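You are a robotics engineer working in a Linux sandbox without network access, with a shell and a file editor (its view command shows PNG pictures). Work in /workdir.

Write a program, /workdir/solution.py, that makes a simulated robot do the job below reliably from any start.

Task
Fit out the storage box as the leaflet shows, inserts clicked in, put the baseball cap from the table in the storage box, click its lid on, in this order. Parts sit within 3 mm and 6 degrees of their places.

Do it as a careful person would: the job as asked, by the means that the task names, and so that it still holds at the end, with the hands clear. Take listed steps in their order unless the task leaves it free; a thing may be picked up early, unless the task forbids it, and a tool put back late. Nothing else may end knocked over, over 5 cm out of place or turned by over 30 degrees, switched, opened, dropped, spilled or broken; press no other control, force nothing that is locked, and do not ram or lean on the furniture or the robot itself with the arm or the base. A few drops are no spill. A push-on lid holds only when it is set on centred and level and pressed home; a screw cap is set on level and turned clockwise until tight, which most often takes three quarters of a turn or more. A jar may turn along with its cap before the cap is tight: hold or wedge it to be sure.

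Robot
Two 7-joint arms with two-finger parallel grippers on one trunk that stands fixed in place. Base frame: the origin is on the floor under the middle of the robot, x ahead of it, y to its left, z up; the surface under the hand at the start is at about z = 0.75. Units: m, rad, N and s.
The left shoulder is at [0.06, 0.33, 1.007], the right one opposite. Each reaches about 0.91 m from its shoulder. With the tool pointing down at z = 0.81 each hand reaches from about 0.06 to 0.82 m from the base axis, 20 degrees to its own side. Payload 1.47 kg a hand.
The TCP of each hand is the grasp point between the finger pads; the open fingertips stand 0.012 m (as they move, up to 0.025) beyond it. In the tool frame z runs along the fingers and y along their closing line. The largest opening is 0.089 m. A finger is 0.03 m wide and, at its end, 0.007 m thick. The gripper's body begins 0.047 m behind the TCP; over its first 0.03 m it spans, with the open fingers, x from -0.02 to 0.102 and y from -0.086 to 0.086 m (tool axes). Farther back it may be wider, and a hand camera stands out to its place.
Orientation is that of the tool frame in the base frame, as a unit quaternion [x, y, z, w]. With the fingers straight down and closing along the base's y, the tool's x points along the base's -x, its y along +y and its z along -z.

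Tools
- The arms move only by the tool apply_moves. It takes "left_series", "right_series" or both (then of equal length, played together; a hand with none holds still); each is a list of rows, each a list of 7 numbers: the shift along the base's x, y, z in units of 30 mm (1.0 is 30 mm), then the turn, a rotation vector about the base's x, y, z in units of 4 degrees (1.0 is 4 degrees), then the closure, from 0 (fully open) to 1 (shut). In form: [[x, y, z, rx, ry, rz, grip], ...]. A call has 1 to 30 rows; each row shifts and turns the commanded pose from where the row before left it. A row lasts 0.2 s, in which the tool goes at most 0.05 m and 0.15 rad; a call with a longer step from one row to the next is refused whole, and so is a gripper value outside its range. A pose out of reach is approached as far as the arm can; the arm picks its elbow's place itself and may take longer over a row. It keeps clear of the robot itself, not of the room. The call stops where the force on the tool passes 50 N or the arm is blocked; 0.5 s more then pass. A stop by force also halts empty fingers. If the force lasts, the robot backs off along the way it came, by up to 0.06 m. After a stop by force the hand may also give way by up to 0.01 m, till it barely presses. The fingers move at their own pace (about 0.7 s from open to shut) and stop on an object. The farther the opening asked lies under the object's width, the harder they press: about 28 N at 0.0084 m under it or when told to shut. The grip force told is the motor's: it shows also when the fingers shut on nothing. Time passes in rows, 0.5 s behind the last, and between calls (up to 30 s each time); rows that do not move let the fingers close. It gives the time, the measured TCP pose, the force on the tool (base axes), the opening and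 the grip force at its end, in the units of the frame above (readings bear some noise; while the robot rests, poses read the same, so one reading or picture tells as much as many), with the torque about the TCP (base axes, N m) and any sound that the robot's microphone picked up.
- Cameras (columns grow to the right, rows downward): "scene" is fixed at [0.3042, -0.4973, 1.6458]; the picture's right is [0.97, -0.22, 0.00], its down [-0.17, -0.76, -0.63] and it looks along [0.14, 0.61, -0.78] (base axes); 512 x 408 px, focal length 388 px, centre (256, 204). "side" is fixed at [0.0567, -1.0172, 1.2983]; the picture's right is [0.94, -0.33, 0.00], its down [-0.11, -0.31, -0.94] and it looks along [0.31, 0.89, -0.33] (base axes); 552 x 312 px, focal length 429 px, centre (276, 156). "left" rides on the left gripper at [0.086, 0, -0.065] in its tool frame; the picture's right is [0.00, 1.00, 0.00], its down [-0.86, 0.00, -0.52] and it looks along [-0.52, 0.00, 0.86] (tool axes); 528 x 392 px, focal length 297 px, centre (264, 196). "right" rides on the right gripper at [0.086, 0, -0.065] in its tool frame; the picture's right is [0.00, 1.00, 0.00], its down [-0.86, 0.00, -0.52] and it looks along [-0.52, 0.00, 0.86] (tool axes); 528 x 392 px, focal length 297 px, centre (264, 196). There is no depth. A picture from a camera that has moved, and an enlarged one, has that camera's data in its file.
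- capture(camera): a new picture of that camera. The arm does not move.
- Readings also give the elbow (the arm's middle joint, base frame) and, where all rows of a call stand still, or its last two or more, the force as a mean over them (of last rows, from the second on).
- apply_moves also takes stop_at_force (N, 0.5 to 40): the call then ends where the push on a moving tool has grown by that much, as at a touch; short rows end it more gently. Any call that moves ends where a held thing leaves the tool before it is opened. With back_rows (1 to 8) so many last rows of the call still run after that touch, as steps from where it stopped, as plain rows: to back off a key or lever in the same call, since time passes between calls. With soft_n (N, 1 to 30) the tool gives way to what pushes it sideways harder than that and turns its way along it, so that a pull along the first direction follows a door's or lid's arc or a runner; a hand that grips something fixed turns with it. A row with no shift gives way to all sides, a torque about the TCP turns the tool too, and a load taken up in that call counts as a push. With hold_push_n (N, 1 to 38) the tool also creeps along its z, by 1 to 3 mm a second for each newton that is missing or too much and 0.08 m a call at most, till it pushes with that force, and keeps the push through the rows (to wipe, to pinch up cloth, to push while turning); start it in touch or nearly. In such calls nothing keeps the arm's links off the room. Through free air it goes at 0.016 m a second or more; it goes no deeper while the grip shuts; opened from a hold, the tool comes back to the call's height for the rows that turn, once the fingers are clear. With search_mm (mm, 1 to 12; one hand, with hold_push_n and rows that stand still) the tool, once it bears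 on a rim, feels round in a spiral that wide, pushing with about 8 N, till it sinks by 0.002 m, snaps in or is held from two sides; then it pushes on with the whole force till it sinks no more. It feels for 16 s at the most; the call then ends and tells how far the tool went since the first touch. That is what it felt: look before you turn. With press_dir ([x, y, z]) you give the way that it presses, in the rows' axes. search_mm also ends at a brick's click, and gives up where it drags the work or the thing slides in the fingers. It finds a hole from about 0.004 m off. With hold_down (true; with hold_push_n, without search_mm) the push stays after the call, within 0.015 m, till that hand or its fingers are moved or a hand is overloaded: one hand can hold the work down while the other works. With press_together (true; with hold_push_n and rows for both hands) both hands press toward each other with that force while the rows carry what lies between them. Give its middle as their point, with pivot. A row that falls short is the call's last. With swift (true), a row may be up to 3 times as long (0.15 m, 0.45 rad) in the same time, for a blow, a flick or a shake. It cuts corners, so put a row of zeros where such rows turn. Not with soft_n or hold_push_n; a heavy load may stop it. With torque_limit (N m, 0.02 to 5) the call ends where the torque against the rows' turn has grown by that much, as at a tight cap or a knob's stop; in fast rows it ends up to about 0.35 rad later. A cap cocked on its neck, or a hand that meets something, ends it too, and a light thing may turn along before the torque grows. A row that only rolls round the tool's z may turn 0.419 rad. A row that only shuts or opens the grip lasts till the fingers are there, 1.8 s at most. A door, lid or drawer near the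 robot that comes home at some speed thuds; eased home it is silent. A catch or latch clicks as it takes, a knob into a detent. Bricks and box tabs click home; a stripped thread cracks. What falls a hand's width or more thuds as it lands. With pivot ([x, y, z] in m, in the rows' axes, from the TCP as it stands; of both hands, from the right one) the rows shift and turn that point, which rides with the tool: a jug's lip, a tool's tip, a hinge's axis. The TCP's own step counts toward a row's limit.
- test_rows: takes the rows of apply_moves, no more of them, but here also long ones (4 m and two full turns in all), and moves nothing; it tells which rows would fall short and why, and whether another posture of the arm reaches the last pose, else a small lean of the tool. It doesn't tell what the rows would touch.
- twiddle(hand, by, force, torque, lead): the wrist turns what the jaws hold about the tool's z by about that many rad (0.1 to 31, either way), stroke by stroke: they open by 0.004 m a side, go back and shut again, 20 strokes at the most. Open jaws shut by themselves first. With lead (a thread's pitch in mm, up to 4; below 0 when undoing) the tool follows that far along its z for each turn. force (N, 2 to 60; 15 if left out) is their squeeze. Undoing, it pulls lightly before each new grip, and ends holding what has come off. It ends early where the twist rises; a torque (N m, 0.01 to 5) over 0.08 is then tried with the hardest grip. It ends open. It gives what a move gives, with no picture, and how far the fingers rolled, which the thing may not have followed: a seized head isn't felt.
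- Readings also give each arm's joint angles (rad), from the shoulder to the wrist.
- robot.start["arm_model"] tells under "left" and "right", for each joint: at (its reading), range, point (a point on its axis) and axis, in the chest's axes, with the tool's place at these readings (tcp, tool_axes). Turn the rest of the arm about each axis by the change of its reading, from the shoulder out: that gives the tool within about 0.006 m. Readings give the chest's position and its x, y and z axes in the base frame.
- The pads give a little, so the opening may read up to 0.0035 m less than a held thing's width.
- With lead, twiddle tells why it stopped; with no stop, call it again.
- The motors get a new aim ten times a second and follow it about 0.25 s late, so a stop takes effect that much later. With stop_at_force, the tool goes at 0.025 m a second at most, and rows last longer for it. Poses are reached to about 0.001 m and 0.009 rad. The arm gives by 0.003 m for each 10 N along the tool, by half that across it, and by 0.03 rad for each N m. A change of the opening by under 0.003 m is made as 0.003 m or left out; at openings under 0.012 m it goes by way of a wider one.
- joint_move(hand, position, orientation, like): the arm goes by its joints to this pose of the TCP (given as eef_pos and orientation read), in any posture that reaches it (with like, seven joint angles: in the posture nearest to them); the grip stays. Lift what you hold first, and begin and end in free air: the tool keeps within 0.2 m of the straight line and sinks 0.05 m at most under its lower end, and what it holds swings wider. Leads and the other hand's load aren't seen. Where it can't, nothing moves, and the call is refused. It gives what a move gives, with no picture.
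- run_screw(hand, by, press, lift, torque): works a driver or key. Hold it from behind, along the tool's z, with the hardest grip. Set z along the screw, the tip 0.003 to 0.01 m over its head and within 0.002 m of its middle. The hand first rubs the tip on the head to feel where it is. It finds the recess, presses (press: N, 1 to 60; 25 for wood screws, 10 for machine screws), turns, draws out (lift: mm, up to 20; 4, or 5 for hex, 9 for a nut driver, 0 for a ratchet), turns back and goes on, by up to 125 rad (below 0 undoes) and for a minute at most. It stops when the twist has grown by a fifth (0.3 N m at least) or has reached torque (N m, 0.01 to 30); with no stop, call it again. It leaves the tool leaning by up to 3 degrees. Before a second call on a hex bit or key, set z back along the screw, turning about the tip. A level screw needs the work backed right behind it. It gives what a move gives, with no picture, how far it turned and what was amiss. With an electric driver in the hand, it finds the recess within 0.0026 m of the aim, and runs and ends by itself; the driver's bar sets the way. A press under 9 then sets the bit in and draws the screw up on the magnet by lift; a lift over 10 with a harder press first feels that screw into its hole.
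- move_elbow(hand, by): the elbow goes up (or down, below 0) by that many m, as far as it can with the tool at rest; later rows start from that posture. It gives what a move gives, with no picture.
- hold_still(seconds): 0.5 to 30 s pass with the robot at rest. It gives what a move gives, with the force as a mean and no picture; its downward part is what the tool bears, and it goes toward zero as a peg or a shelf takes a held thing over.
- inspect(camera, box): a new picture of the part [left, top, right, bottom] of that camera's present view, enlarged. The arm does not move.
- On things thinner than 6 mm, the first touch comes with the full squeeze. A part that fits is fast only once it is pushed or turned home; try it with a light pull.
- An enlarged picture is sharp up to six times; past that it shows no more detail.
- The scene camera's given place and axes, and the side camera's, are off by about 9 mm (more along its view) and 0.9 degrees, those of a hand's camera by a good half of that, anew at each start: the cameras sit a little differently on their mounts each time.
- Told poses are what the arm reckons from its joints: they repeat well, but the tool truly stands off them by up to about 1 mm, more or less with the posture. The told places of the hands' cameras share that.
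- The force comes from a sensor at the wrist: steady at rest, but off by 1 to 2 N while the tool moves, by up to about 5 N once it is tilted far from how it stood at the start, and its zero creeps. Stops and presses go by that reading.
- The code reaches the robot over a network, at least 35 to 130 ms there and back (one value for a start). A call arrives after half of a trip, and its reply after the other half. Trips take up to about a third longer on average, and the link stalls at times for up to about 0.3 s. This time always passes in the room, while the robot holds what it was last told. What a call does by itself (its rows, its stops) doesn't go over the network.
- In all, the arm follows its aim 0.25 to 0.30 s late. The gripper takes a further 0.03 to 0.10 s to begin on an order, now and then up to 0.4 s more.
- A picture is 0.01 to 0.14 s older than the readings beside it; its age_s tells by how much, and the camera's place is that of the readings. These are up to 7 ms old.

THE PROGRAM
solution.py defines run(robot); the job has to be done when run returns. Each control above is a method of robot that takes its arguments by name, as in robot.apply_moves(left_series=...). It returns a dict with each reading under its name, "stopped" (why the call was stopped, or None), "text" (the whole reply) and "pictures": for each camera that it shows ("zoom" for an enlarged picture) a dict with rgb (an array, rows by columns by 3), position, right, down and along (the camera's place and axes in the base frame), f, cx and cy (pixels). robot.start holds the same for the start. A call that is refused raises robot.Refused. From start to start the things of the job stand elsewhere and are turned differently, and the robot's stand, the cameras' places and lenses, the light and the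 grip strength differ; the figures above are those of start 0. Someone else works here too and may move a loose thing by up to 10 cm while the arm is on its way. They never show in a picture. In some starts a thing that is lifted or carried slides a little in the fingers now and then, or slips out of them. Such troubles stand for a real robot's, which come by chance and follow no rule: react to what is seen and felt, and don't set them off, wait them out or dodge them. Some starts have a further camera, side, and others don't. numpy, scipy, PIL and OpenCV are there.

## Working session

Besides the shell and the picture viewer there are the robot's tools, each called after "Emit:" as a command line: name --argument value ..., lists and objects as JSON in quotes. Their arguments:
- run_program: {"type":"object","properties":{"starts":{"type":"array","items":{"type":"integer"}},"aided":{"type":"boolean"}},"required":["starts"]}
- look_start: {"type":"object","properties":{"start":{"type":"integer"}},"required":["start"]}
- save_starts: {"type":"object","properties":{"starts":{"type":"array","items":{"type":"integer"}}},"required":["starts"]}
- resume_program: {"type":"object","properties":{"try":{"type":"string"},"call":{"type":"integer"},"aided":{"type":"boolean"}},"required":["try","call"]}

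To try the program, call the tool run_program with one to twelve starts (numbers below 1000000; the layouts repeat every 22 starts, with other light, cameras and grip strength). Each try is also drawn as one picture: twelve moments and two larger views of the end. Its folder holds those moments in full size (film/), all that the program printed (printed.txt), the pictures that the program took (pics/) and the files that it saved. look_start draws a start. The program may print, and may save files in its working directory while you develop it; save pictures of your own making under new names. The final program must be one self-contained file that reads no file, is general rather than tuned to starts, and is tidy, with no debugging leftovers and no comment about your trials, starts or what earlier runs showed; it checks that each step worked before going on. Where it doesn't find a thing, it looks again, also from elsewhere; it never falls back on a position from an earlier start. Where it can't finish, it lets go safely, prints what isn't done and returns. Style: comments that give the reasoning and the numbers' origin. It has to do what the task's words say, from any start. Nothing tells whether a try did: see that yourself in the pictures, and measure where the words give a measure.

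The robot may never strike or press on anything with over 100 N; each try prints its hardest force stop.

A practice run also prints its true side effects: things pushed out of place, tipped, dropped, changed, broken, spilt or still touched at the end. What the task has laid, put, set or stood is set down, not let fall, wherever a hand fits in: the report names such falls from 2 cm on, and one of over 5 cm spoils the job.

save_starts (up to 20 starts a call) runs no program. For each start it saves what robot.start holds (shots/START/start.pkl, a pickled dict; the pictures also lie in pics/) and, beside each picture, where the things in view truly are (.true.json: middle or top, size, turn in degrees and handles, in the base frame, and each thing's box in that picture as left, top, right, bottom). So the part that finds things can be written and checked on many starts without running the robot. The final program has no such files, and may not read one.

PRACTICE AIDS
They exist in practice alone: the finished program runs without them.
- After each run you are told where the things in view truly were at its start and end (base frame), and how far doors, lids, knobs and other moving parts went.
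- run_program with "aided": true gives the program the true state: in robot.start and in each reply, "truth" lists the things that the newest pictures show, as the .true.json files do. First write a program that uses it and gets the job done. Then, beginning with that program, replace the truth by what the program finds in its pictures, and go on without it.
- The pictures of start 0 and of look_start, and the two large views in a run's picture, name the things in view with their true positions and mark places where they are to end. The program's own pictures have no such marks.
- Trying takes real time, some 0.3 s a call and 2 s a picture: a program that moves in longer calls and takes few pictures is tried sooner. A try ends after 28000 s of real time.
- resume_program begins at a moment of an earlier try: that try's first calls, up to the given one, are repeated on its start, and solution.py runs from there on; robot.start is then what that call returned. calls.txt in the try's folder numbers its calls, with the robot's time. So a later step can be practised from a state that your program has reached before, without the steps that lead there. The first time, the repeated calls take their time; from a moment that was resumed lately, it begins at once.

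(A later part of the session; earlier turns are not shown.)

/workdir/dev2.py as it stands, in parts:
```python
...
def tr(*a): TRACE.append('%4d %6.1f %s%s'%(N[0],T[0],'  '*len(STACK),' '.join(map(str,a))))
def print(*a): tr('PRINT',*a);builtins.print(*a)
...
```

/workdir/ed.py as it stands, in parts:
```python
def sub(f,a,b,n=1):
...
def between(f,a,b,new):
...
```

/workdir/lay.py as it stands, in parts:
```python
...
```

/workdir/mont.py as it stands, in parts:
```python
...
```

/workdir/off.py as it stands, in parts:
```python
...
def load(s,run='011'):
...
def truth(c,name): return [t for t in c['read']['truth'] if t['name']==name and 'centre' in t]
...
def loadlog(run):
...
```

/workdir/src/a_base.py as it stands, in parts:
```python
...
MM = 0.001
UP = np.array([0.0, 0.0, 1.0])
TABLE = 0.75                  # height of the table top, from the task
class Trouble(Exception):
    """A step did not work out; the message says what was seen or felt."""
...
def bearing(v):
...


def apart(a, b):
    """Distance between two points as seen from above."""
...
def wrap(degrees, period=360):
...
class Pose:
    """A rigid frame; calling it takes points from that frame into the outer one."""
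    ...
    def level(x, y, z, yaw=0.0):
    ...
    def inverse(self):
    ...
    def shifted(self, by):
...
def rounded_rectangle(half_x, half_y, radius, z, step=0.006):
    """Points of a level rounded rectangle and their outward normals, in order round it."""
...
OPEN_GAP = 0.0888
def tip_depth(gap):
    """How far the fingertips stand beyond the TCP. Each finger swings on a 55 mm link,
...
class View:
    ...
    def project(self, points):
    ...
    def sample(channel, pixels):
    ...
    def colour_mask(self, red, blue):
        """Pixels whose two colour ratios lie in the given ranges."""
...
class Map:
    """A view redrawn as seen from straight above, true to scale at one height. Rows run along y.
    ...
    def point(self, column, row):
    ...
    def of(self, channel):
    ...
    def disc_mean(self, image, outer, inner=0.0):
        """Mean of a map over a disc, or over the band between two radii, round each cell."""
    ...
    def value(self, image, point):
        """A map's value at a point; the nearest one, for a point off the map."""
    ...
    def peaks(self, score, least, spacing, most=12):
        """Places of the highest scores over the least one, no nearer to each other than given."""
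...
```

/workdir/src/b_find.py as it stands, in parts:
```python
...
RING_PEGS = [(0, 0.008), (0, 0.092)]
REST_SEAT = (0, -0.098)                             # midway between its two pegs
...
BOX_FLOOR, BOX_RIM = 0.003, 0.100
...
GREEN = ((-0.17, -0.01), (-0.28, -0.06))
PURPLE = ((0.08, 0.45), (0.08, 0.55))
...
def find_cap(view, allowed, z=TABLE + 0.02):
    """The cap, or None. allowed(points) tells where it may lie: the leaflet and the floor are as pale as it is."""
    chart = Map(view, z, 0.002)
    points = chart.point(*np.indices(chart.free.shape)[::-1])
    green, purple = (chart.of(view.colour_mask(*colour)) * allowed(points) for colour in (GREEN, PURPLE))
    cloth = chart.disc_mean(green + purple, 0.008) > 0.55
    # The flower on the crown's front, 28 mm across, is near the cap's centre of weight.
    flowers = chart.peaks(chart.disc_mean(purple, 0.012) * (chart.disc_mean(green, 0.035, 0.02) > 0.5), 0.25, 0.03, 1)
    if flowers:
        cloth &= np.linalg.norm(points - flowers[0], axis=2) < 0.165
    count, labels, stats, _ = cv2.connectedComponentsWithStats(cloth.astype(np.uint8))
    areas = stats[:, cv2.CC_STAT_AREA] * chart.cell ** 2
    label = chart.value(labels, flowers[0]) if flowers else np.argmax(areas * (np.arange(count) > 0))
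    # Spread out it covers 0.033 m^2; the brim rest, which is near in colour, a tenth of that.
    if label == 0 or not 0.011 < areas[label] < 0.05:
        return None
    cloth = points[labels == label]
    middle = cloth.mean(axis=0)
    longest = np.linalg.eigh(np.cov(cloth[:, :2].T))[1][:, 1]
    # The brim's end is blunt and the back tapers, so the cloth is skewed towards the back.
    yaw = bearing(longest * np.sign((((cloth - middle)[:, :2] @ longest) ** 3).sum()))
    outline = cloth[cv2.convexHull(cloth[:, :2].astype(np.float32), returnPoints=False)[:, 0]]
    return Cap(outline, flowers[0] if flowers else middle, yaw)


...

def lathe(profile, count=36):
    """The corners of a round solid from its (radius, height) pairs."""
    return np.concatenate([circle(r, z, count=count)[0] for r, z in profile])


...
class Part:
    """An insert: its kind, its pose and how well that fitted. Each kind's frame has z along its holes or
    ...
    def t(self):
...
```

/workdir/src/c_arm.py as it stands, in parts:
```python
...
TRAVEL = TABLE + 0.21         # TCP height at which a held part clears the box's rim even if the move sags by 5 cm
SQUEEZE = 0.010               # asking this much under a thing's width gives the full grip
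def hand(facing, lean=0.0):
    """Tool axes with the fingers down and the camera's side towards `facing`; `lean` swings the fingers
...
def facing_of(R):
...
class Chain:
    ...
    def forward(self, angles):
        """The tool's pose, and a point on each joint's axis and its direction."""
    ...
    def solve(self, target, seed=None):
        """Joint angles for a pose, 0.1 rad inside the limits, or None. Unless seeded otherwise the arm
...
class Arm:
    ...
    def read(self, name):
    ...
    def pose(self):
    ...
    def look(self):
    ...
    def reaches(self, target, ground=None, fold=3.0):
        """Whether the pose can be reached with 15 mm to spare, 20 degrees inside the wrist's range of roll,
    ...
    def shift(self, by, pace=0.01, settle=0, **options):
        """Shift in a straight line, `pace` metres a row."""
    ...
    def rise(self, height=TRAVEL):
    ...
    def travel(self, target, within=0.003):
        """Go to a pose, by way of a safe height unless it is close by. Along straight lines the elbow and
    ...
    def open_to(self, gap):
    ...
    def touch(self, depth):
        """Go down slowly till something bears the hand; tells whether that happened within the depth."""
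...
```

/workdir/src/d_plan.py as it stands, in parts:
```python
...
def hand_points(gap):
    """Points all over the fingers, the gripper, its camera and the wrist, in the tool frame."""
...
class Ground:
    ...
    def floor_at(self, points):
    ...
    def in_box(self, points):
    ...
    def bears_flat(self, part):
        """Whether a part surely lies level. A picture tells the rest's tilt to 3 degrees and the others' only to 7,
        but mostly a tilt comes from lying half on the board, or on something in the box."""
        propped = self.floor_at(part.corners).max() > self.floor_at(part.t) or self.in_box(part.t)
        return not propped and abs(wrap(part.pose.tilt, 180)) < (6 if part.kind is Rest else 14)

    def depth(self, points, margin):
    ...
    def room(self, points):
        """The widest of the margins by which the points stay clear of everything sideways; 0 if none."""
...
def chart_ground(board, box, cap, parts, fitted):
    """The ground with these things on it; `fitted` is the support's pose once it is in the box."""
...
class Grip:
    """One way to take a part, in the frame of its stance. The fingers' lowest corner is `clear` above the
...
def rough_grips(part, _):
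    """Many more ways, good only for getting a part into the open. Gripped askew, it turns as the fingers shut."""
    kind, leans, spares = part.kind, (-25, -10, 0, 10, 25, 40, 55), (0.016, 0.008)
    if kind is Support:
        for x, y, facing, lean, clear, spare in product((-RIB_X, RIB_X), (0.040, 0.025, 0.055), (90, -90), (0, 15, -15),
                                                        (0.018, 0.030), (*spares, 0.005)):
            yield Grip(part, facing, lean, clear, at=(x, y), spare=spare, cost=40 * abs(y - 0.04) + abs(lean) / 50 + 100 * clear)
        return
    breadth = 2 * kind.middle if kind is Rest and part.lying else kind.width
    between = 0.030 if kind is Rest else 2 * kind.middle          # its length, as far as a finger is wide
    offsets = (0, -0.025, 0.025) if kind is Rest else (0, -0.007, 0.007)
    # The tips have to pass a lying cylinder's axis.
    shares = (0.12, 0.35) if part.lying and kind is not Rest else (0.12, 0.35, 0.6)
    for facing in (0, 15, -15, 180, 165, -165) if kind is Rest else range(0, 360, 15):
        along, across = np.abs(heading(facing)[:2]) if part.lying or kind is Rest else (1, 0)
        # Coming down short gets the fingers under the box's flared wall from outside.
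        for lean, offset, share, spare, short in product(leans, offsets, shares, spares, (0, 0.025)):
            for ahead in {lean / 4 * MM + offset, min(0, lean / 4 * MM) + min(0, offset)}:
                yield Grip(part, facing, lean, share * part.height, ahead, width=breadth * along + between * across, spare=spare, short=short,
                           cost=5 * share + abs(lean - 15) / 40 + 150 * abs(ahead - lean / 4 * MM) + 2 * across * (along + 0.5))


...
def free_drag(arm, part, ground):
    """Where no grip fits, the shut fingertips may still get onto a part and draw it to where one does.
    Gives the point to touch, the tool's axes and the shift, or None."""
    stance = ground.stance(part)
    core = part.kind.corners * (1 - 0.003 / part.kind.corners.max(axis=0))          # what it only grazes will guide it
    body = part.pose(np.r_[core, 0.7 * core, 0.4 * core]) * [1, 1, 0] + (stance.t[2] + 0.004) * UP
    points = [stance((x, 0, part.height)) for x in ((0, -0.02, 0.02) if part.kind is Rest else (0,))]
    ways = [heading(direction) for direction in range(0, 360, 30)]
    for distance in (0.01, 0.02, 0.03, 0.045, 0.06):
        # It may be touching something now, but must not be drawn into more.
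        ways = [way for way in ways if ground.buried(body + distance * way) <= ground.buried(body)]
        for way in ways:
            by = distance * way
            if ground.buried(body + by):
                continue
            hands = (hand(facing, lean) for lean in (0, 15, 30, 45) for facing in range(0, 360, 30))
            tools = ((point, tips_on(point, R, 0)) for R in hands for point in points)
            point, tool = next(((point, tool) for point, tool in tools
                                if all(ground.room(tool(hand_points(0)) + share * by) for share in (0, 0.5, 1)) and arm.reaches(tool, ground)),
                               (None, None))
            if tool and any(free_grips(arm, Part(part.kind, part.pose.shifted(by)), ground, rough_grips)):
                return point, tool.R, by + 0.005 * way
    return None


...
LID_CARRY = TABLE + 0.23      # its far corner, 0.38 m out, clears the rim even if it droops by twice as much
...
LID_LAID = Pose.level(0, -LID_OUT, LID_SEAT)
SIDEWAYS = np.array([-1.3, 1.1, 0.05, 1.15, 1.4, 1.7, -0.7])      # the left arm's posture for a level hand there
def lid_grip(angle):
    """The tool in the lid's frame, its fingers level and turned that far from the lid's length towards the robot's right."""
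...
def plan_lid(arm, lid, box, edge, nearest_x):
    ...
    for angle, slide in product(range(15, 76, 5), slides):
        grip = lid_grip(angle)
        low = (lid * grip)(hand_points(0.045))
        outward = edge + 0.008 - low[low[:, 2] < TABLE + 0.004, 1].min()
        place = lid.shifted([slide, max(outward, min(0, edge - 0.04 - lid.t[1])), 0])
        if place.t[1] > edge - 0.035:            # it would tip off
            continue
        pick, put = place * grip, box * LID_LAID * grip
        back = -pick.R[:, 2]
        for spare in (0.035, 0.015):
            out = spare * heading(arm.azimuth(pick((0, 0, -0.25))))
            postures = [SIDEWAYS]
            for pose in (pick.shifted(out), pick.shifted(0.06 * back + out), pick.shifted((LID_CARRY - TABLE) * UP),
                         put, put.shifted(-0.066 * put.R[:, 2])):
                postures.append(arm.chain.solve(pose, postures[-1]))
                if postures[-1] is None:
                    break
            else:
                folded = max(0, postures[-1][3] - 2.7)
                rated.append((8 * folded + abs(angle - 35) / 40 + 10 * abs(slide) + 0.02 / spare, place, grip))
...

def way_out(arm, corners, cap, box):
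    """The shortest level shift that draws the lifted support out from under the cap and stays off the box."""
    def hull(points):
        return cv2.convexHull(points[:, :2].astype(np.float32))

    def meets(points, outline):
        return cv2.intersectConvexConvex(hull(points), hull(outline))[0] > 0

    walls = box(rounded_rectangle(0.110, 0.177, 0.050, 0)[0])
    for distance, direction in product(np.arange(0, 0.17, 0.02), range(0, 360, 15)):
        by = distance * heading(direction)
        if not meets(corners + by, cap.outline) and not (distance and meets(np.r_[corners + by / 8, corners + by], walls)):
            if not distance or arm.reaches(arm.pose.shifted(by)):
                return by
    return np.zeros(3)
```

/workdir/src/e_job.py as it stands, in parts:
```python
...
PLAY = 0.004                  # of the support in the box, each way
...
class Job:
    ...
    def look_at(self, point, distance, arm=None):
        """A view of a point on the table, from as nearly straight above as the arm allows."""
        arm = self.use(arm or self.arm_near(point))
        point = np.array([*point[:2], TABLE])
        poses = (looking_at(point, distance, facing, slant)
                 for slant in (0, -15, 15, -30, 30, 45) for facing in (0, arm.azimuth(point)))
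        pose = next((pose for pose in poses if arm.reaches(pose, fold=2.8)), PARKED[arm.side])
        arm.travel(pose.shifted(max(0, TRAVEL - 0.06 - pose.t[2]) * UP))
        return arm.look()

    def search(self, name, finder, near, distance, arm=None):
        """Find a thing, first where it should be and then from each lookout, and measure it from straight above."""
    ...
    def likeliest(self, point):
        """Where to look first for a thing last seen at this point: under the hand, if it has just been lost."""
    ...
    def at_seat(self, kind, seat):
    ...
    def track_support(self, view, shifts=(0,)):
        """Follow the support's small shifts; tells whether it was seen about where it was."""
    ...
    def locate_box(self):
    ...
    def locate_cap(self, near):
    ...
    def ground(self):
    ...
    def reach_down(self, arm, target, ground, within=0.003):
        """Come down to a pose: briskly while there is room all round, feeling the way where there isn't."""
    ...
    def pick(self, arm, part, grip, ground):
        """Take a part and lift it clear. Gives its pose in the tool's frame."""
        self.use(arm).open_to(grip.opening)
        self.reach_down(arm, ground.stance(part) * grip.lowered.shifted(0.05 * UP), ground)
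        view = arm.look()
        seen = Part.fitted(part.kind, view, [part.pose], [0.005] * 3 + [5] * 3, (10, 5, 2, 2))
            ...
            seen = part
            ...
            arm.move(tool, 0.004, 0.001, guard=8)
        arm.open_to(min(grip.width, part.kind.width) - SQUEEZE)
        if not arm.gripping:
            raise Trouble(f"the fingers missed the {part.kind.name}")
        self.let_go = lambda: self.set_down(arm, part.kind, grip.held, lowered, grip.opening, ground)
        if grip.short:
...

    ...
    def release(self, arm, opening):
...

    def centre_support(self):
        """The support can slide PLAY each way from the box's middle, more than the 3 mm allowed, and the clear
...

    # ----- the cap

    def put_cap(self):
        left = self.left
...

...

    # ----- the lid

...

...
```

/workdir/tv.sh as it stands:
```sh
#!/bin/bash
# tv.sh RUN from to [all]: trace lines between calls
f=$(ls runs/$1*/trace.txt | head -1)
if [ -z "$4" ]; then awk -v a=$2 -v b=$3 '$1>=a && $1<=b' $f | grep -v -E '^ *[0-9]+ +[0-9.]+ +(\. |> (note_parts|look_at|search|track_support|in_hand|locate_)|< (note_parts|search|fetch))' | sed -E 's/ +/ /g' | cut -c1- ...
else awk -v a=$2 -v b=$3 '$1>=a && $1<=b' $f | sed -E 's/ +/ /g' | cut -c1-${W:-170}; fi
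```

View /workdir/v/a.png

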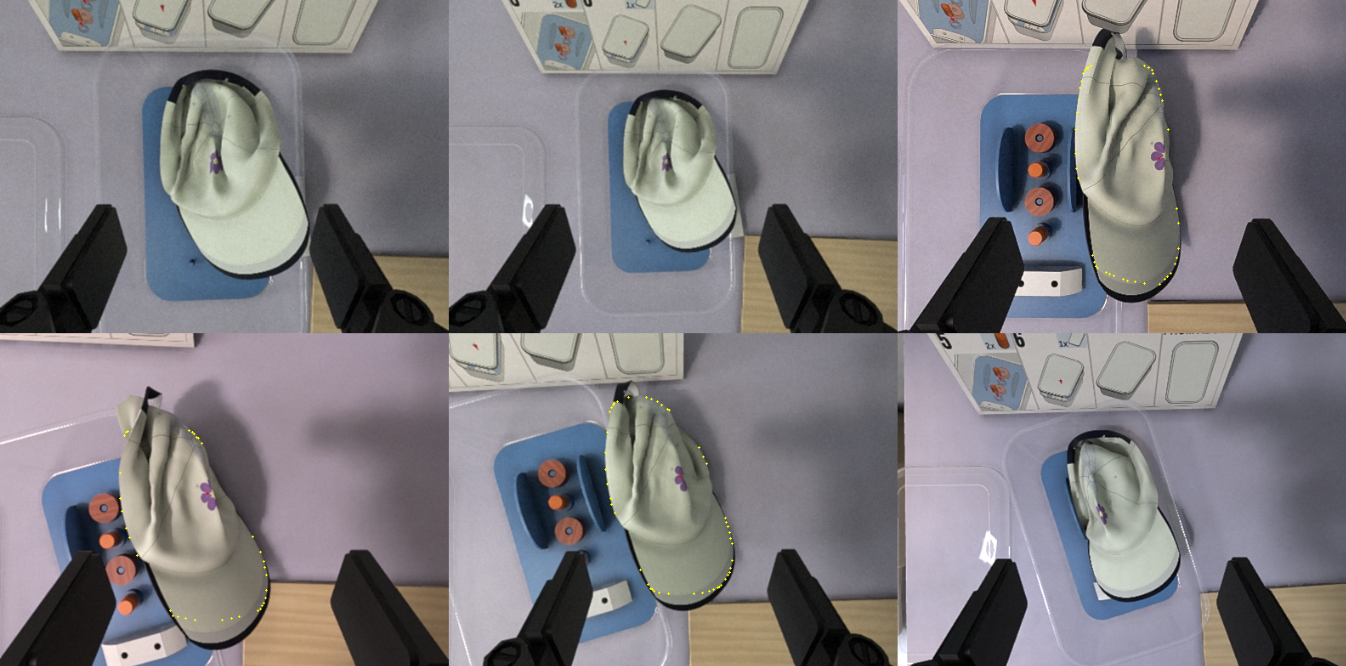

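```bash
cd /workdir && cat t14.py | head -40; cat > t55.py <<'E'
from off import *
for run,k in(('041_start43',88),('041_start47',71)):
    D=loadlog(run);c=D[k];v=c['v'];b=[truth(x,'storage box') for x in D[:k+1] if truth(x,'storage box')][-1][0]['centre']
    allowed=lambda p:(p[...,0]>.15)&(p[...,1]<.8)&~((p[...,0]>b[0]+.19)&(p[...,1]>b[1]-.17))
    chart = Map(v, .77, 0.002)
    points = chart.point(*np.indices(chart.free.shape)[::-1])
    green, purple = (chart.of(v.colour_mask(*colour)) * allowed(points) for colour in (GREEN, PURPLE))
    cloth = chart.disc_mean(green + purple, 0.008) > 0.55
    fl=chart.peaks(chart.disc_mean(purple, 0.012) * (chart.disc_mean(green, 0.035, 0.02) > 0.5), 0.25, 0.03, 1)
    _,lab,st,_=cv2.connectedComponentsWithStats(cloth.astype('u1'));print(run,fl,st[:,4]*4e-6,fl and chart.value(lab,fl[0]))
    print([(round(float(v.red[y,x]),2),round(float(v.blue[y,x]),2)) for x,y in((290,260),(270,180),(215,170))])
E
python3 t55.py
```

```text
import glob,pickle,time,sys
for f in sorted(glob.glob('/workdir/src/[abcd]_*.py')): exec(compile(open(f).read(),f,'exec'))
from lay import *
np.set_printoptions(precision=3,suppress=True,linewidth=170)
class Rb: start=pickle.load(open('shots/0/start.pkl','rb'))
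rd=dict(Rb.start,stopped=None);L,R=Arm(Rb,'left',rd),Arm(Rb,'right',rd)
K={k.name:k for k in(Rest,Ring,Capsule)}
def world(s):
    T=layout(s);b,l,u,c,bd=[one(T,n) for n in('storage box','box lid','crown support','baseball cap','cap storage board')]
    board=Pose.level(*bd['centre'][:2],TABLE,bd['yaw']);box=Pose.level(*b['centre'][:2],TABLE,b['yaw'])
    cap=Cap(np.array(c['corners']),np.array(c['centre']),0)
    sup=Part(Support,Pose.level(*u['centre'][:2],u['centre'][2]-.021,u['yaw']))
    parts=[]
    for t in T:
        if t['name'] in K:
            k=K[t['name']];Rr=turn(UP,t['yaw'])
            if k is Capsule and 45<t['tilt']<135: Rr=Rr@turn([1,0,0],90)
            elif min(t['tilt'],180-t['tilt'])>2: Rr=Rr@turn([1,0,0],t['tilt'])
            parts.append(Part(k,Pose(Rr,t['centre'])))
    return board,box,cap,sup,parts,l
if __name__=='__main__':
  for s in map(int,sys.argv[1:]) if sys.argv[1:] else range(22):
    board,box,cap,sup,parts,l=world(s);out=[];t0=time.time()
    for kind in(Support,Rest,Ring,Ring,Capsule,Capsule):
        c=[p for p in parts if p.kind is kind]
        if kind is not Support and not c: out.append('none');continue
        part=sup if kind is Support else max(c,key=lambda p:p.pose.t[1])
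        if part in parts: parts.remove(part)
        g=chart_ground(board,box,cap,parts,None);o=kind.__name__[:3]+':'
        for _ in range(3):
            grip=next(free_grips(L,part,g,True),None)
            if grip: o+='L%.0f'%L.roll(g.stance(part)*grip.tool);break
            done=False
            for arm in (L,R) if part.pose.t[1]>-.05 else (R,L):
                for k,grip in zip(range(4),free_grips(arm,part,g,False)):
                    spot=free_spot(arm,L,kind,grip.held,grip.put_lean,g,board.t[0]-.06)
                    if spot: done=True;break
                if done: break
            if not done: o+='FAIL';break
            P=spot*grip.held;part=Part(kind,P);o+='%s(%.2f,%.2f)%s>'%(arm.side[0],*P.t[:2],'lying' if part.lying else '')
041_start43 [array([0.71, 0.39, 0.77])] [0.28 0.   0.   0.   0.04] 0
[(-0.04, -0.14), (-0.06, -0.15), (-0.04, -0.19)]
041_start47 [array([0.64, 0.39, 0.77])] [0.45 0.   0.   0.   0.04] 0
[(-0.05, -0.17), (-0.06, -0.18), (-0.02, -0.17)]
```

```bash
cd /workdir && cat > t56.py <<'E'
import sys,re;sys.argv=sys.argv[:1]
exec(open('t14.py').read().split("if __name__")[0])
for f in sorted(glob.glob('runs/04[01]_*/trace.txt')):
    T=open(f).read().split('\n');i=[k for k,l in enumerate(T) if '< bring_lid_to_edge' in l]
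    if not i: continue
    i=i[0];ang=float([l for l in T[:i] if re.search(r' lid \[',l)][-1].split()[-1])
    j=[k for k in range(i,len(T)) if ' . l ' in T[k] and '0.97' in T[k]][2:4]
    s=[l for l in T[:i] if '< locate_support' in l][-1];t=np.array(re.search(r'\[([-\d. ]+)\]',s).group(1).split(),float);yaw=float(re.search(r'yaw (\S+)',s).group(1))
    box=Pose.level(*t[:2],TABLE,yaw);put=box*LID_LAID*lid_grip(ang);top=Pose(put.R,(*put.t[:2],LID_CARRY))
    q=L.chain.solve(top,L.chain.solve(put,SIDEWAYS));P=L.chain.forward(q)[1] if q is not None else None
    bad=any("robot's body" in l for l in T[i:i+40])
    print(f[5:16],round(ang),round(yaw),t[:2],'wrist %.3f'%apart(top((0,0,-.25)),L.chain.shoulder),top((0,0,-.25))[:2],q,'j5',P[4],'j6',P[5],'BAD'*bad)
E
python3 t56.py; python3 -c "
import pickle,numpy as np
m=pickle.load(open('/workdir/shots/0/start.pkl','rb'))['arm_model']['left'];print(np.round(m['point'],3),np.round(m['tcp'],3),m['range'])"
```

```text
040_start24 30 -92 [0.618 0.334] wrist 0.252 [0.188 0.547] [-1.189 -0.261  0.159  2.876  1.576  1.615 -1.047] j5 [0.171 0.513 1.046] j6 [0.171 0.513 1.046] 
040_start26 40 -88 [0.66  0.301] wrist 0.271 [0.244 0.529] [-1.081 -0.197  0.28   2.812  1.682  1.569 -1.048] j5 [0.223 0.497 1.046] j6 [0.223 0.497 1.046] 
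040_start28 60 -89 [0.585 0.194] wrist 0.246 [0.246 0.491] [-1.009 -0.29   0.274  2.893  1.429  1.74  -1.062] j5 [0.216 0.47  1.046] j6 [0.216 0.47  1.046] 
040_start30 50 -89 [0.662 0.2  ] wrist 0.262 [0.283 0.467] [-0.944 -0.242  0.427  2.842  1.786  1.561 -1.042] j5 [0.256 0.44  1.046] j6 [0.256 0.44  1.046] 
040_start34 60 -88 [0.571 0.205] wrist 0.238 [0.228 0.498] [-1.043 -0.318  0.229  2.918  1.369  1.767 -1.067] j5 [0.199 0.476 1.047] j6 [0.199 0.476 1.047] 
040_start36 50 -88 [0.6   0.255] wrist 0.244 [0.217 0.516] [-1.092 -0.296  0.208  2.903  1.462  1.703 -1.054] j5 [0.191 0.489 1.046] j6 [0.191 0.489 1.046] 
040_start38 30 -85 [0.628 0.393] wrist 0.251 [0.175 0.553] [-1.224 -0.266  0.151  2.881  1.644  1.574 -1.046] j5 [0.162 0.517 1.046] j6 [0.162 0.517 1.046] 
040_start40 25 -89 [0.633 0.384] wrist 0.260 [0.184 0.559] [-1.215 -0.23   0.166  2.848  1.669  1.558 -1.048] j5 [0.172 0.523 1.046] j6 [0.172 0.523 1.046] 
040_start42 20 -90 [0.562 0.391] wrist 0.222 [0.105 0.547] [-1.36  -0.38  -0.019  2.979  1.434  1.645 -1.033] j5 [0.095 0.51  1.045] j6 [0.095 0.51  1.045] 
041_start27 55 -90 [0.636 0.184] wrist 0.266 [0.283 0.475] [-0.949 -0.225  0.383  2.831  1.641  1.627 -1.047] j5 [0.253 0.451 1.046] j6 [0.253 0.451 1.046] 
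041_start29 40 -88 [0.629 0.284] wrist 0.239 [0.214 0.513] [-1.101 -0.32   0.247  2.923  1.641  1.619 -1.038] j5 [0.192 0.48  1.045] j6 [0.192 0.48  1.045] 
[[0.06  0.33  0.   ]
 [0.06  0.33  0.   ]
 [0.023 0.538 0.203]
 [0.068 0.524 0.225]
 [0.372 0.358 0.285]
 [0.372 0.358 0.285]
 [0.433 0.313 0.188]] [0.433 0.313 0.038] [[-3.05433, 3.05433], [-2.02458, 2.05949], [-3.05433, 3.05433], [-0.05236, 3.15905], [-3.05433, 3.05433], [-1.65806, 3.10669], [-3.05433, 3.05433]]Traceback (most recent call last):
  File "/workdir/t56.py", line 12, in <module>
    print(f[5:16],round(ang),round(yaw),t[:2],'wrist %.3f'%apart(top((0,0,-.25)),L.chain.shoulder),top((0,0,-.25))[:2],q,'j5',P[4],'j6',P[5],'BAD'*bad)
                                                                                                                              ~^^^
TypeError: 'NoneType' object is not subscriptable
```

```bash
cd /workdir && sed -i "s/,'j5',P\[4\],'j6',P\[5\],/,q is not None and round(q[3],2),/; s/top((0,0,-.25))\[:2\],q,/top((0,0,-.25))[:2],/" t56.py && python3 t56.py | tail -10;  cat lay.py | head -30; grep -n "edge" t4[0-5].py t2*.py t1[5-9].py | head
```

```text
041_start29 40 -88 [0.629 0.284] wrist 0.239 [0.214 0.513] 2.92 
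041_start31 45 -75 [0.465 0.32 ] wrist 0.146 [0.02 0.47] False BAD
041_start33 40 -90 [0.659 0.294] wrist 0.280 [0.251 0.535] 2.78 
041_start35 50 -88 [0.622 0.249] wrist 0.257 [0.241 0.513] 2.86 
041_start37 40 -88 [0.625 0.305] wrist 0.250 [0.208 0.53 ] 2.89 
041_start39 35 -72 [0.612 0.386] wrist 0.160 [0.141 0.468] False BAD
041_start43 25 -88 [0.672 0.403] wrist 0.287 [0.219 0.569] 2.75 
041_start44 25 -74 [0.652 0.418] wrist 0.177 [0.173 0.467] False BAD
041_start45 50 -88 [0.674 0.202] wrist 0.269 [0.292 0.466] 2.81 
041_start47 35 -73 [0.618 0.382] wrist 0.164 [0.148 0.468] False BAD
import json,glob,pickle,numpy as np
def layout(s):
    T={}
    for f in glob.glob(f'/workdir/shots/{s}/pics/*.true.json'):
        d=json.load(open(f));d=d if isinstance(d,list) else d.get('things',d)
        for t in d:
            if 'centre' in t: T[t['name'],tuple(t['centre'])]=t
    return list(T.values())
def one(T,n):
    x=[t for t in T if t['name']==n];return x[0] if x else None
if __name__=='__main__':
    for s in range(22):
        T=layout(s)+(layout(s+22) if s<18 else [])
        b,l,u,c,bd=[one(T,n) for n in('storage box','box lid','crown support','baseball cap','cap storage board')]
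        az=np.degrees(np.arctan2(u['centre'][1]-.33,u['centre'][0]-.06))
        print(s,'box',b['centre'][:2],b['yaw'],'lid',l and l['centre'][:2],l and l['yaw'],'sup',u['centre'][:2],u['yaw'],'roll %.0f'%((u['yaw']+90-az+180)%360-180),'cap',c['centre'][:2],'board',bd['centre'][:2],bd['yaw'])
    st=pickle.load(open('shots/0/start.pkl','rb'));m=st['arm_model']['left']
    print(np.round(m['range'],2).tolist());print(np.round(m['point'],3).tolist())
t23.py:7:    edge=round((l['centre'][1]+.085)/.05)*.05
t23.py:10:        pl,gr=plan_lid(L,lid,box.shifted([dx,dx,0]),edge,min(lid.t[0], board.t[0] - 0.1 + LID_SIZE[1]));out.append('%s a%.0f'%((pl.t-lid.t)[:2],90-bearing(gr.R[:,2])))
t23.py:12:    print(s,box.t[:2],lid.t[:2],round(lid.yaw),edge,out,flush=True)
```

```bash
cd /workdir && W=190 ./tv.sh 041_start33 150 168 all | grep -v -E '> (note_parts|look_at|search|repose)|< search' | tail -14; echo;  W=190 ./tv.sh 041_start33 200 215 all | grep -v -E '> (note_parts|look_at|search|repose)|< search' | tail -12; echo; W=190 ./tv.sh 041_start35 112 131 all | grep -v -E '> (note_parts|look_at|search|repose)|< search' | tail -14
```

```text
 159 231.8 < seek RingP([ 0.4343 -0.2146 0.7663] yaw -0.5 tilt 1.2)0.91
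 159 231.8 > pick left RingP([ 0.4343 -0.2146 0.7663] yaw -0.5 tilt 1.2)0.91 Grip(lean 25 face -30 open 0.053 seats True) .
 160 234.8 . l apply 1 [ 0.3933 -0.2142 0.9004] F [ 0.3 -0.1 -0.3] g 0.0528 0.1 
 160 234.8 > reach_down left P([ 0.4306 -0.2125 0.8365] yaw -30.0 tilt 155.0) .
 161 236.0 . l apply 3 [ 0.3929 -0.2142 0.9603] F [ 0.4 -0.4 -0.1] g 0.0528 0.0 
 162 237.7 . l joint 0 [ 0.4301 -0.2126 0.9601] F [-0.1 0.1 -0.2] g 0.0528 0.1 
 163 240.7 . l apply 12 [ 0.4308 -0.2123 0.8372] F [ 0. -0.1 0.2] g 0.0528 0.0 
 164 240.7 PIC 22 left 
 165 242.0 . l apply 3 [ 0.4298 -0.212 0.8207] F [ 0.2 -0.1 -0.3] g 0.0528 0.2 
 166 244.6 . l apply 10 [ 0.431 -0.2125 0.7864] F [ 0.3 -0.2 -0.3] g 0.0528 0.1 
 167 245.6 . l apply 1 [ 0.431 -0.2125 0.7867] F [ 0.3 -0.2 0.1] g 0.0268 0.1 
 167 245.6 PRINT fitting a cedar ring: the fingers missed the cedar ring
 167 245.6 > recover
 168 246.6 . l apply 1 [ 0.431 -0.2125 0.7866] F [ 0.2 -0.1 -0.3] g 0.0328 0.0 

 207 306.8 > pick left RingP([0.616 0.2344 0.7786] yaw 131.7 tilt 91.9)1.00 Grip(lean 10 face 225 open 0.053 seats False) .
 208 311.8 . l apply 1 [0.59 0.2472 0.9004] F [-0.1 0. -0.4] g 0.0528 0.1 
 208 311.8 > reach_down left P([0.6162 0.2361 0.8404] yaw -95.4 tilt 170.0) .
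 209 313.0 . l apply 3 [0.5908 0.2475 0.9603] F [ 0. 0. -0.4] g 0.0528 0.0 
 210 316.0 . l joint 0 [0.6163 0.2366 0.9596] F [ 0.1 0. -0.5] g 0.0528 0.0 
 211 318.8 . l apply 11 [0.6159 0.2355 0.8412] F [ 0.1 -0.1 -0.5] g 0.0528 0.1 
 212 318.8 PIC 29 left 
 213 320.3 . l apply 4 [0.6162 0.2358 0.8201] F [ 0.1 -0.1 -0.4] g 0.0528 0.0 
 214 322.9 . l apply 10 [0.615 0.2367 0.7852] F [ 0.3 0. -0.2] g 0.0528 0.2 
 215 323.9 . l apply 1 [0.6149 0.2368 0.7853] F [ 0.1 -0.1 -0.1] g 0.0268 0.0 
 215 323.9 PRINT fitting a cedar ring: the fingers missed the cedar ring
 215 323.9 > recover

 121 187.0 > pick left RestP([0.4061 0.1898 0.759 ] yaw 102.8 tilt 178.2)0.76 Grip(lean 40 face -15 open 0.055 seats False) .
 122 192.2 . l apply 1 [0.4059 0.1895 0.9045] F [-0.3 0.4 -0.6] g 0.0548 0.0 
 122 192.2 > reach_down left P([0.404 0.1344 0.8285] yaw 87.8 tilt 140.0) .
 123 193.6 . l apply 3 [0.4058 0.1899 0.9605] F [-0.1 0.1 -0.5] g 0.0548 0.1 
 124 196.6 . l joint 0 [0.4038 0.1338 0.9604] F [-0.8 0.9 1.1] g 0.0548 0.1 
 125 199.0 . l apply 9 [0.4042 0.1349 0.8731] F [-0.9 1. 1.5] g 0.0548 0.0 
 126 201.7 . l apply 10 [0.4037 0.1344 0.8278] F [-0.7 1.2 1.4] g 0.0548 0.0 
 127 201.7 PIC 21 left 
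 128 203.1 . l apply 3 [0.4054 0.135 0.8136] F [-0.7 1.1 1.4] g 0.0548 0.0 
 129 205.7 . l apply 10 [0.4044 0.1348 0.779 ] F [-0.2 0.8 2.7] g 0.0548 0.3 
 130 208.0 . l apply 8 [0.4052 0.1599 0.7785] F [-0.8 0.4 3.7] g 0.0548 0.3 
 131 209.2 . l apply 1 [0.4061 0.1595 0.7794] F [-0.1 0.2 5.8] g 0.022 0.7 
 131 209.2 PRINT fitting a brim rest: the fingers missed the brim rest
 131 209.2 > recover
```

```bash
cd /workdir && ls runs/041_start39 runs/041_start39/film | head -30; tail -5 runs/041_start39/calls.txt | cut -c1-200; W=150 ./tv.sh 041_start39 741 800 | grep -E 'PIC|cap|PRINT' | head; W=150 ./tv.sh 041_start33 168 180 | grep PIC
```

```text
runs/041_start39:
calls.txt
film
film.png
log.pkl
pics
printed.txt
solution.py
trace.txt

runs/041_start39/film:
00_0s.png
01_54s.png
02_103s.png
03_170s.png
04_267s.png
05_415s.png
06_570s.png
07_741s.png
08_913s.png
09_1126s.png
10_1384s.png
11_1700s.png
1035 1695.6 s joint_move
1036 1696.6 s apply_moves
1037 1696.7 s capture
1038 1697.7 s capture
1039 1700.3 s apply_moves
 741 1121.2 PRINT INJECT Cap [ 23. 43. 276.]
 744 1124.8 PRINT putting in the cap: injected slip
 746 1127.4 > put_cap
 749 1129.8 PIC 76 left all cap [0.66, 0.394, 0.786] yNone t0.811
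 751 1131.5 PIC 77 left 
 754 1133.8 PIC 78 left 
 757 1137.0 PIC 79 left 
 760 1139.9 PIC 80 left 
 763 1144.4 PIC 81 left 
 766 1148.8 PIC 82 left 
 173 254.7 PIC 23 left ar ring [0.414, -0.272, 0.766] y-90.0 t0; capsule [0.479, -0.265, 0.768] y110.0 t90
 176 259.5 PIC 24 left ar ring [0.364, -0.217, 0.766] y-89.0 t0; e board [0.432, -0.091, 0.754] y-89.0 t0
```

```bash
cd /workdir && cp -r src src_v6 && cat ed.py && cat > e1.py <<'E'
from ed import *
# ---- finders
sub('b','''    count, labels, stats, _ = cv2.connectedComponentsWithStats(cloth.astype(np.uint8))
    areas = stats[:, cv2.CC_STAT_AREA] * chart.cell ** 2
    label = chart.value(labels, flowers[0]) if flowers else np.argmax(areas * (np.arange(count) > 0))
    # Spread out it covers 0.033 m^2; the brim rest, which is near in colour, a tenth of that.
    if label == 0 or not 0.011 < areas[label] < 0.05:
        return None
    cloth = points[labels == label]
''','''    labels = cv2.connectedComponents(cloth.astype(np.uint8))[1]
    cloth = points[cloth & (labels == np.bincount(labels[cloth], minlength=1).argmax())]
    # Spread out it covers 0.033 m^2; the brim rest, which is near in colour, a tenth of that.
    if not 0.011 < len(cloth) * chart.cell ** 2 < 0.055:
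        return None
''')
sub('b','''def lathe(profile, count=36):''','''def off_centre(view, support):
    """How far the box's middle lies from the support's, along the support's x. The rims are too faint to be
    matched point by point to a millimetre, so their brightness is averaged along the straight sides."""
    cell, shifts = 0.00025, np.arange(-0.006, 0.0061, 0.00025)
    widths, lengths, score = np.arange(0.087, 0.127, cell), np.linspace(-0.12, 0.12, 121), 0
    for side in (-1, 1):
        points = np.stack(np.broadcast_arrays(side * widths[:, None], lengths, 0.0965 - BOX_FLOOR), -1)
        pixels = view.project(support(points))
        grey = view.sample(np.log(view.grey + 10), pixels)
        seen = (view.sample(view.free, pixels) > 0.99).all(axis=0)
        profile = (np.clip(grey - gaussian_filter1d(grey, 14, axis=0), -0.04, 0.04) * seen).mean(axis=1)
        slope, bright = gaussian_filter1d(profile, 5, order=1), gaussian_filter1d(profile, 3)
        # Going outward: the wall begins, lit or shaded; the flange is bright; the flange ends.
        for width, response in ((0.1030, np.abs(slope)), (0.1108, 0.12 * bright), (0.1128, -slope)):
            score = score + np.interp(width + side * shifts, widths, response)
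    return shifts[score.argmax()]


def lathe(profile, count=36):''')
# ---- planner
sub('d','''        propped = self.floor_at(part.corners).max() > self.floor_at(part.t) or self.in_box(part.t)
        return not propped and abs(wrap(part.pose.tilt, 180)) < (6 if part.kind is Rest else 14)
''','''        tilt = abs(wrap(part.pose.tilt, 180))
        if self.in_box(part.t):
            return part.kind is Rest and tilt < 3
        return self.floor_at(part.corners).max() <= self.floor_at(part.t) and tilt < (6 if part.kind is Rest else 14)
''')
sub('d','''                yield Grip(part, facing, lean, share * part.height, ahead, width=breadth * along + between * across, spare=spare, short=short,
                           cost=5 * share + abs(lean - 15) / 40 + 150 * abs(ahead - lean / 4 * MM) + 2 * across * (along + 0.5))
''','''                # A rest that has caught on a peg would turn the whole box with it, so askew is the last choice there.
                askew = across * (along + 0.5) * (15 if kind is Rest else 2)
                yield Grip(part, facing, lean, share * part.height, ahead, width=breadth * along + between * across, spare=spare,
                           short=short, cost=5 * share + abs(lean - 15) / 40 + 150 * abs(ahead - lean / 4 * MM) + askew)
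''')
sub('d','''(0.01, 0.02, 0.03, 0.045, 0.06):''','''(0.01, 0.02, 0.03, 0.045, 0.06, 0.08, 0.10, 0.125, 0.15, 0.18):''')
sub('d','''        back = -pick.R[:, 2]
        for spare''','''        back = -pick.R[:, 2]
        if apart(put((0, 0, -0.25)), arm.chain.shoulder) < 0.205:          # the wrist would meet the upper arm
            continue
        for spare''')
sub('d','''def way_out(''','''def cap_pinch(arm, cap, box, ground):
    """The tool's pose for pinching the cap, with the fingertips as low as they may go; None if there is none.
    The place is the flower, or as near to it as the box's walls leave room for the hand."""
    rim, outward = rounded_rectangle(0.109, 0.176, 0.047, BOX_RIM)
    nearest = np.linalg.norm((box(rim) - cap.t)[:, :2], axis=1).argmin()
    rim, outward = box(rim[nearest]), box.R @ outward[nearest]
    beyond = (cap.outline - rim) @ outward
    if beyond.min() < -0.025 and beyond.max() > 0.025:
        # It hangs over the wall, and is taken by the ridge that stands above the rim.
        places, facings = [rim + 0.003 * UP], [wrap(bearing(outward) + 90, 180)]
    else:
        away = outward * np.sign(beyond.mean())
        places = [np.r_[cap.pinch[:2], TABLE - 0.01] + distance * away for distance in (0, 0.02, 0.04, 0.06)]
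        facings = [wrap(cap.yaw, 180), box.yaw + 90, box.yaw, box.yaw + 180]
    for place, facing, lean in product(places, facings, (25, 35, 45, 10)):
        R = hand(facing, lean)
        tool = Pose(R, place - R @ [0, 0, tip_depth(0)])
        above = tool.shifted((0.005 if place[2] > TABLE else 0.025) * UP)
        if ground.room(above(hand_points(0.06))) and arm.reaches(above):
            return tool
    return None


def way_out(''')
# ---- job
sub('e','''        arm.travel(pose.shifted(max(0, TRAVEL - 0.06 - pose.t[2]) * UP))
''','''        # A view is placed by the readings, so it serves even where the arm falls short.
        arm.travel(pose.shifted(max(0, TRAVEL - 0.06 - pose.t[2]) * UP), within=0.15)
''')
sub('e','''        arm.open_to(min(grip.width, part.kind.width) - SQUEEZE)
        if not arm.gripping:
            raise Trouble(f"the fingers missed the {part.kind.name}")
''','''        # As the fingers shut it may turn its thinnest way between them.
        arm.open_to(min(part.kind.width, 2 * part.kind.middle) - SQUEEZE)
        if not arm.gripping:
            raise Trouble(f"the fingers missed the {part.kind.name}")
        if arm.gap > max(grip.width, part.kind.width) + 0.004:
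            raise Trouble(f"the fingers hold more than the {part.kind.name}")
''')
between('e','    def centre_support(self):','    # ----- the cap','''    def steer_support(self, kind, seat, grip, moves):
        """Hold a seated part and take the support through poses, given in its own frame as it lies now."""
        left, inside = self.left, self.support.inverse() * self.at_seat(kind, seat) * grip.held.inverse()
        left.open_to(grip.opening)
        self.reach_down(left, (self.support * inside).shifted(0.04 * UP), self.ground())
        self.track_support(left.look())
        left.move((self.support * inside).shifted(0.02 * UP), 0.005, 0.0015)
        left.move(self.support * inside, 0.004, 0.001, guard=8)
        left.open_to(grip.width - SQUEEZE)
        if not left.gripping:
            raise Trouble(f"the fingers missed the {kind.name}")
        start = self.support.inverse() * left.pose
        for move in moves:
            left.move(self.support * move * start, 0.002, 0.0006)
        self.release(left, grip.opening)
        left.rise()
        left.open_to(OPEN_GAP)
        self.locate_box()

    def centre_support(self):
        """The support can slide PLAY each way from the box's middle, more than the 3 mm allowed. So it is held
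        by a ring and pushed till the box slides along with it, and then drawn back by its play; first across
        the box, then along it. Across, where it sometimes shifts as the fingers open, the rims tell what is left."""
        if self.mishap is not None:
            self.locate_box()
        if abs(self.box.yaw + 89) > 7:
            # The arm can only lay the lid on a box that points about straight away from the robot.
            grip = Grip(Part(Rest, Pose()), 0, 15, 0.003, seats=True)
            self.steer_support(Rest, REST_SEAT, grip, [Pose.level(0, 0, 0, -90 - self.box.yaw)])
        grip = Grip(Part(Ring, Pose()), 0, 25, 0.003, 0.006, spare=0.010, seats=True)
        out, back = 2 * PLAY + 0.002, PLAY + 0.002
        moves = [(out, 0), (back, 0), (back, out), (back, back)]
        for _ in range(4):
            self.steer_support(Ring, RING_PEGS[0], grip, [Pose.level(x, y, 0) for x, y in moves])
            moves = [(off_centre(self.left.look(), self.support), 0)]
            tr("off centre", moves)
            if abs(moves[0][0]) < 0.0017:
                return
        raise Trouble("the support won't stay in the box's middle")

''')
between('e','    def put_cap(self):','    # ----- the lid','''    def cap_inside(self):
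        view = self.look_at(self.box.t, 0.43, self.left)
        self.track_support(view)
        cap = find_cap(view, self.on_table, TABLE + BOX_RIM)
        return cap is not None and (np.abs(self.box.inverse()(cap.outline)[:, :2]) < [0.109, 0.176]).all()

    def pinch_cap(self):
        """Press the open fingertips on the cloth and gather a fold. Gives the tool's pose there."""
        left = self.left
        tool = cap_pinch(left, self.cap, self.box, chart_ground(self.board, self.box, None, [], None))
        if tool is None:
            raise Trouble("the hand can't get at the cap")
        left.open_to(0.06)
        self.reach_down(left, tool.shifted(0.09 * UP), self.ground())
        again = find_cap(left.look(), self.on_table)
        if tool.t[2] < TABLE + BOX_RIM:
            if again is None or apart(again.pinch, self.cap.pinch) > 0.05:
                raise Trouble("the cap is no longer where it was")
            tool = tool.shifted(again.pinch - self.cap.pinch)
        left.move(Pose(tool.R, (*tool.t[:2], left.pose.t[2])), 0.005, guard=8)
        left.touch(left.pose.t[2] - tool.t[2])
        left.open_to(0)
        tr("cap pinch", left.pose.t, left.gap, left.read("grasp_force"))
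        if not left.gripping:
            raise Trouble("the fingers caught no cloth")
        return left.pose

    def put_cap(self):
        left = self.left
        self.locate_cap(self.likeliest(self.cap.t))
        if apart(self.cap.t, self.box.t) < 0.1 and self.cap_inside():
            return
        tool = self.pinch_cap()

        def put_back():
            left.move(Pose(tool.R, (*tool.t[:2], left.pose.t[2])), 0.012)
            left.move(tool.shifted(0.03 * UP), 0.012)
            self.release(left, 0.04)

        self.let_go = put_back
        # Pinched at the flower it hangs 155 mm. Its back lands first, and is left lying as the hand draws
        # the brim's way; that spreads it along the box.
        left.shift((TABLE + 0.29 - left.pose.t[2]) * UP, 0.012)
        swing = wrap(self.box.yaw + 90 - self.cap.yaw, 180)
        back = 1 if abs(wrap(self.cap.yaw + swing)) < 90 else -1
        for y, z in ((0.04, 0.29), (0.04, 0.18), (0.008, 0.13), (-0.017, 0.10), (-0.017, 0.075)):
            left.move(Pose(hand(facing_of(tool.R) + swing, 25), self.box((0, back * y, z))), 0.012)
        self.release(left, 0.04)
        left.rise()
        left.open_to(OPEN_GAP)
        if not self.cap_inside():
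            raise Trouble("the cap is not all inside the box")

''')
E
python3 e1.py; cat t23.py; cat lint.py
```

```text
def sub(f,a,b,n=1):
    f='/workdir/src/'+{'a':'a_base','b':'b_find','c':'c_arm','d':'d_plan','e':'e_job'}[f]+'.py'
    s=open(f).read();assert s.count(a)>=1,(f,a);assert n==0 or s.count(a)==n,(f,a,s.count(a));open(f,'w').write(s.replace(a,b))
def between(f,a,b,new):
    f='/workdir/src/'+{'a':'a_base','b':'b_find','c':'c_arm','d':'d_plan','e':'e_job'}[f]+'.py'
    s=open(f).read();assert s.count(a)==1,(a,s.count(a));i=s.index(a);j=s.index(b,i) if b else len(s);open(f,'w').write(s[:i]+new+s[j:])
import sys;sys.argv=sys.argv[:1]
exec(open('t14.py').read().split("if __name__")[0])
for s in range(22):
    board,box,cap,sup,parts,l=world(s)
    if l is None: l=one(layout(s+22),'box lid')
    lid=Pose.level(*l['centre'][:2],TABLE,wrap(l['yaw']+90,180)-90);out=[]
    edge=round((l['centre'][1]+.085)/.05)*.05
    for dx in (0,-.01,.01):
      try:
        pl,gr=plan_lid(L,lid,box.shifted([dx,dx,0]),edge,min(lid.t[0], board.t[0] - 0.1 + LID_SIZE[1]));out.append('%s a%.0f'%((pl.t-lid.t)[:2],90-bearing(gr.R[:,2])))
      except Trouble: out.append('lid FAIL')
    print(s,box.t[:2],lid.t[:2],round(lid.yaw),edge,out,flush=True)
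import ast,builtins,symtable,sys,re
src=open('solution.py').read();top=symtable.symtable(src,'s','exec')
known={s.get_name() for s in top.get_symbols() if s.is_assigned() or s.is_imported() or s.is_namespace()}|set(dir(builtins));used=set()
def walk(t):
    for s in t.get_symbols():
        if s.is_referenced() and (s.is_global() or t is top):
            used.add(s.get_name())
            if s.get_name() not in known: print('undefined',s.get_name(),t.get_name())
    for c in t.get_children(): walk(c)
walk(top);print('unused',known-used-set(dir(builtins)))
T=ast.parse(src);attrs={n.attr for n in ast.walk(T) if isinstance(n,ast.Attribute) and isinstance(n.ctx,ast.Load)}
defs={n.name for c in ast.walk(T) if isinstance(c,ast.ClassDef) for n in c.body if isinstance(n,ast.FunctionDef)}|{n.attr for n in ast.walk(T) if isinstance(n,ast.Attribute) and isinstance(n.ctx,ast.Store)}
print('unused attrs',{d for d in defs-attrs if not d.startswith('__')})
cl={t.id for c in ast.walk(T) if isinstance(c,ast.ClassDef) for n in c.body if isinstance(n,ast.Assign) for t in ast.walk(n) if isinstance(t,ast.Name)}
import numpy,cv2;from scipy.spatial.transform import Rotation
lib=set(dir(numpy))|set(dir(cv2))|set(dir(numpy.ndarray))|set(dir(Rotation))|set(dir(list))|set(dir(dict))|set(dir(str))|set(dir(numpy.linalg))
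print('unknown attrs',attrs-defs-cl-lib)
```

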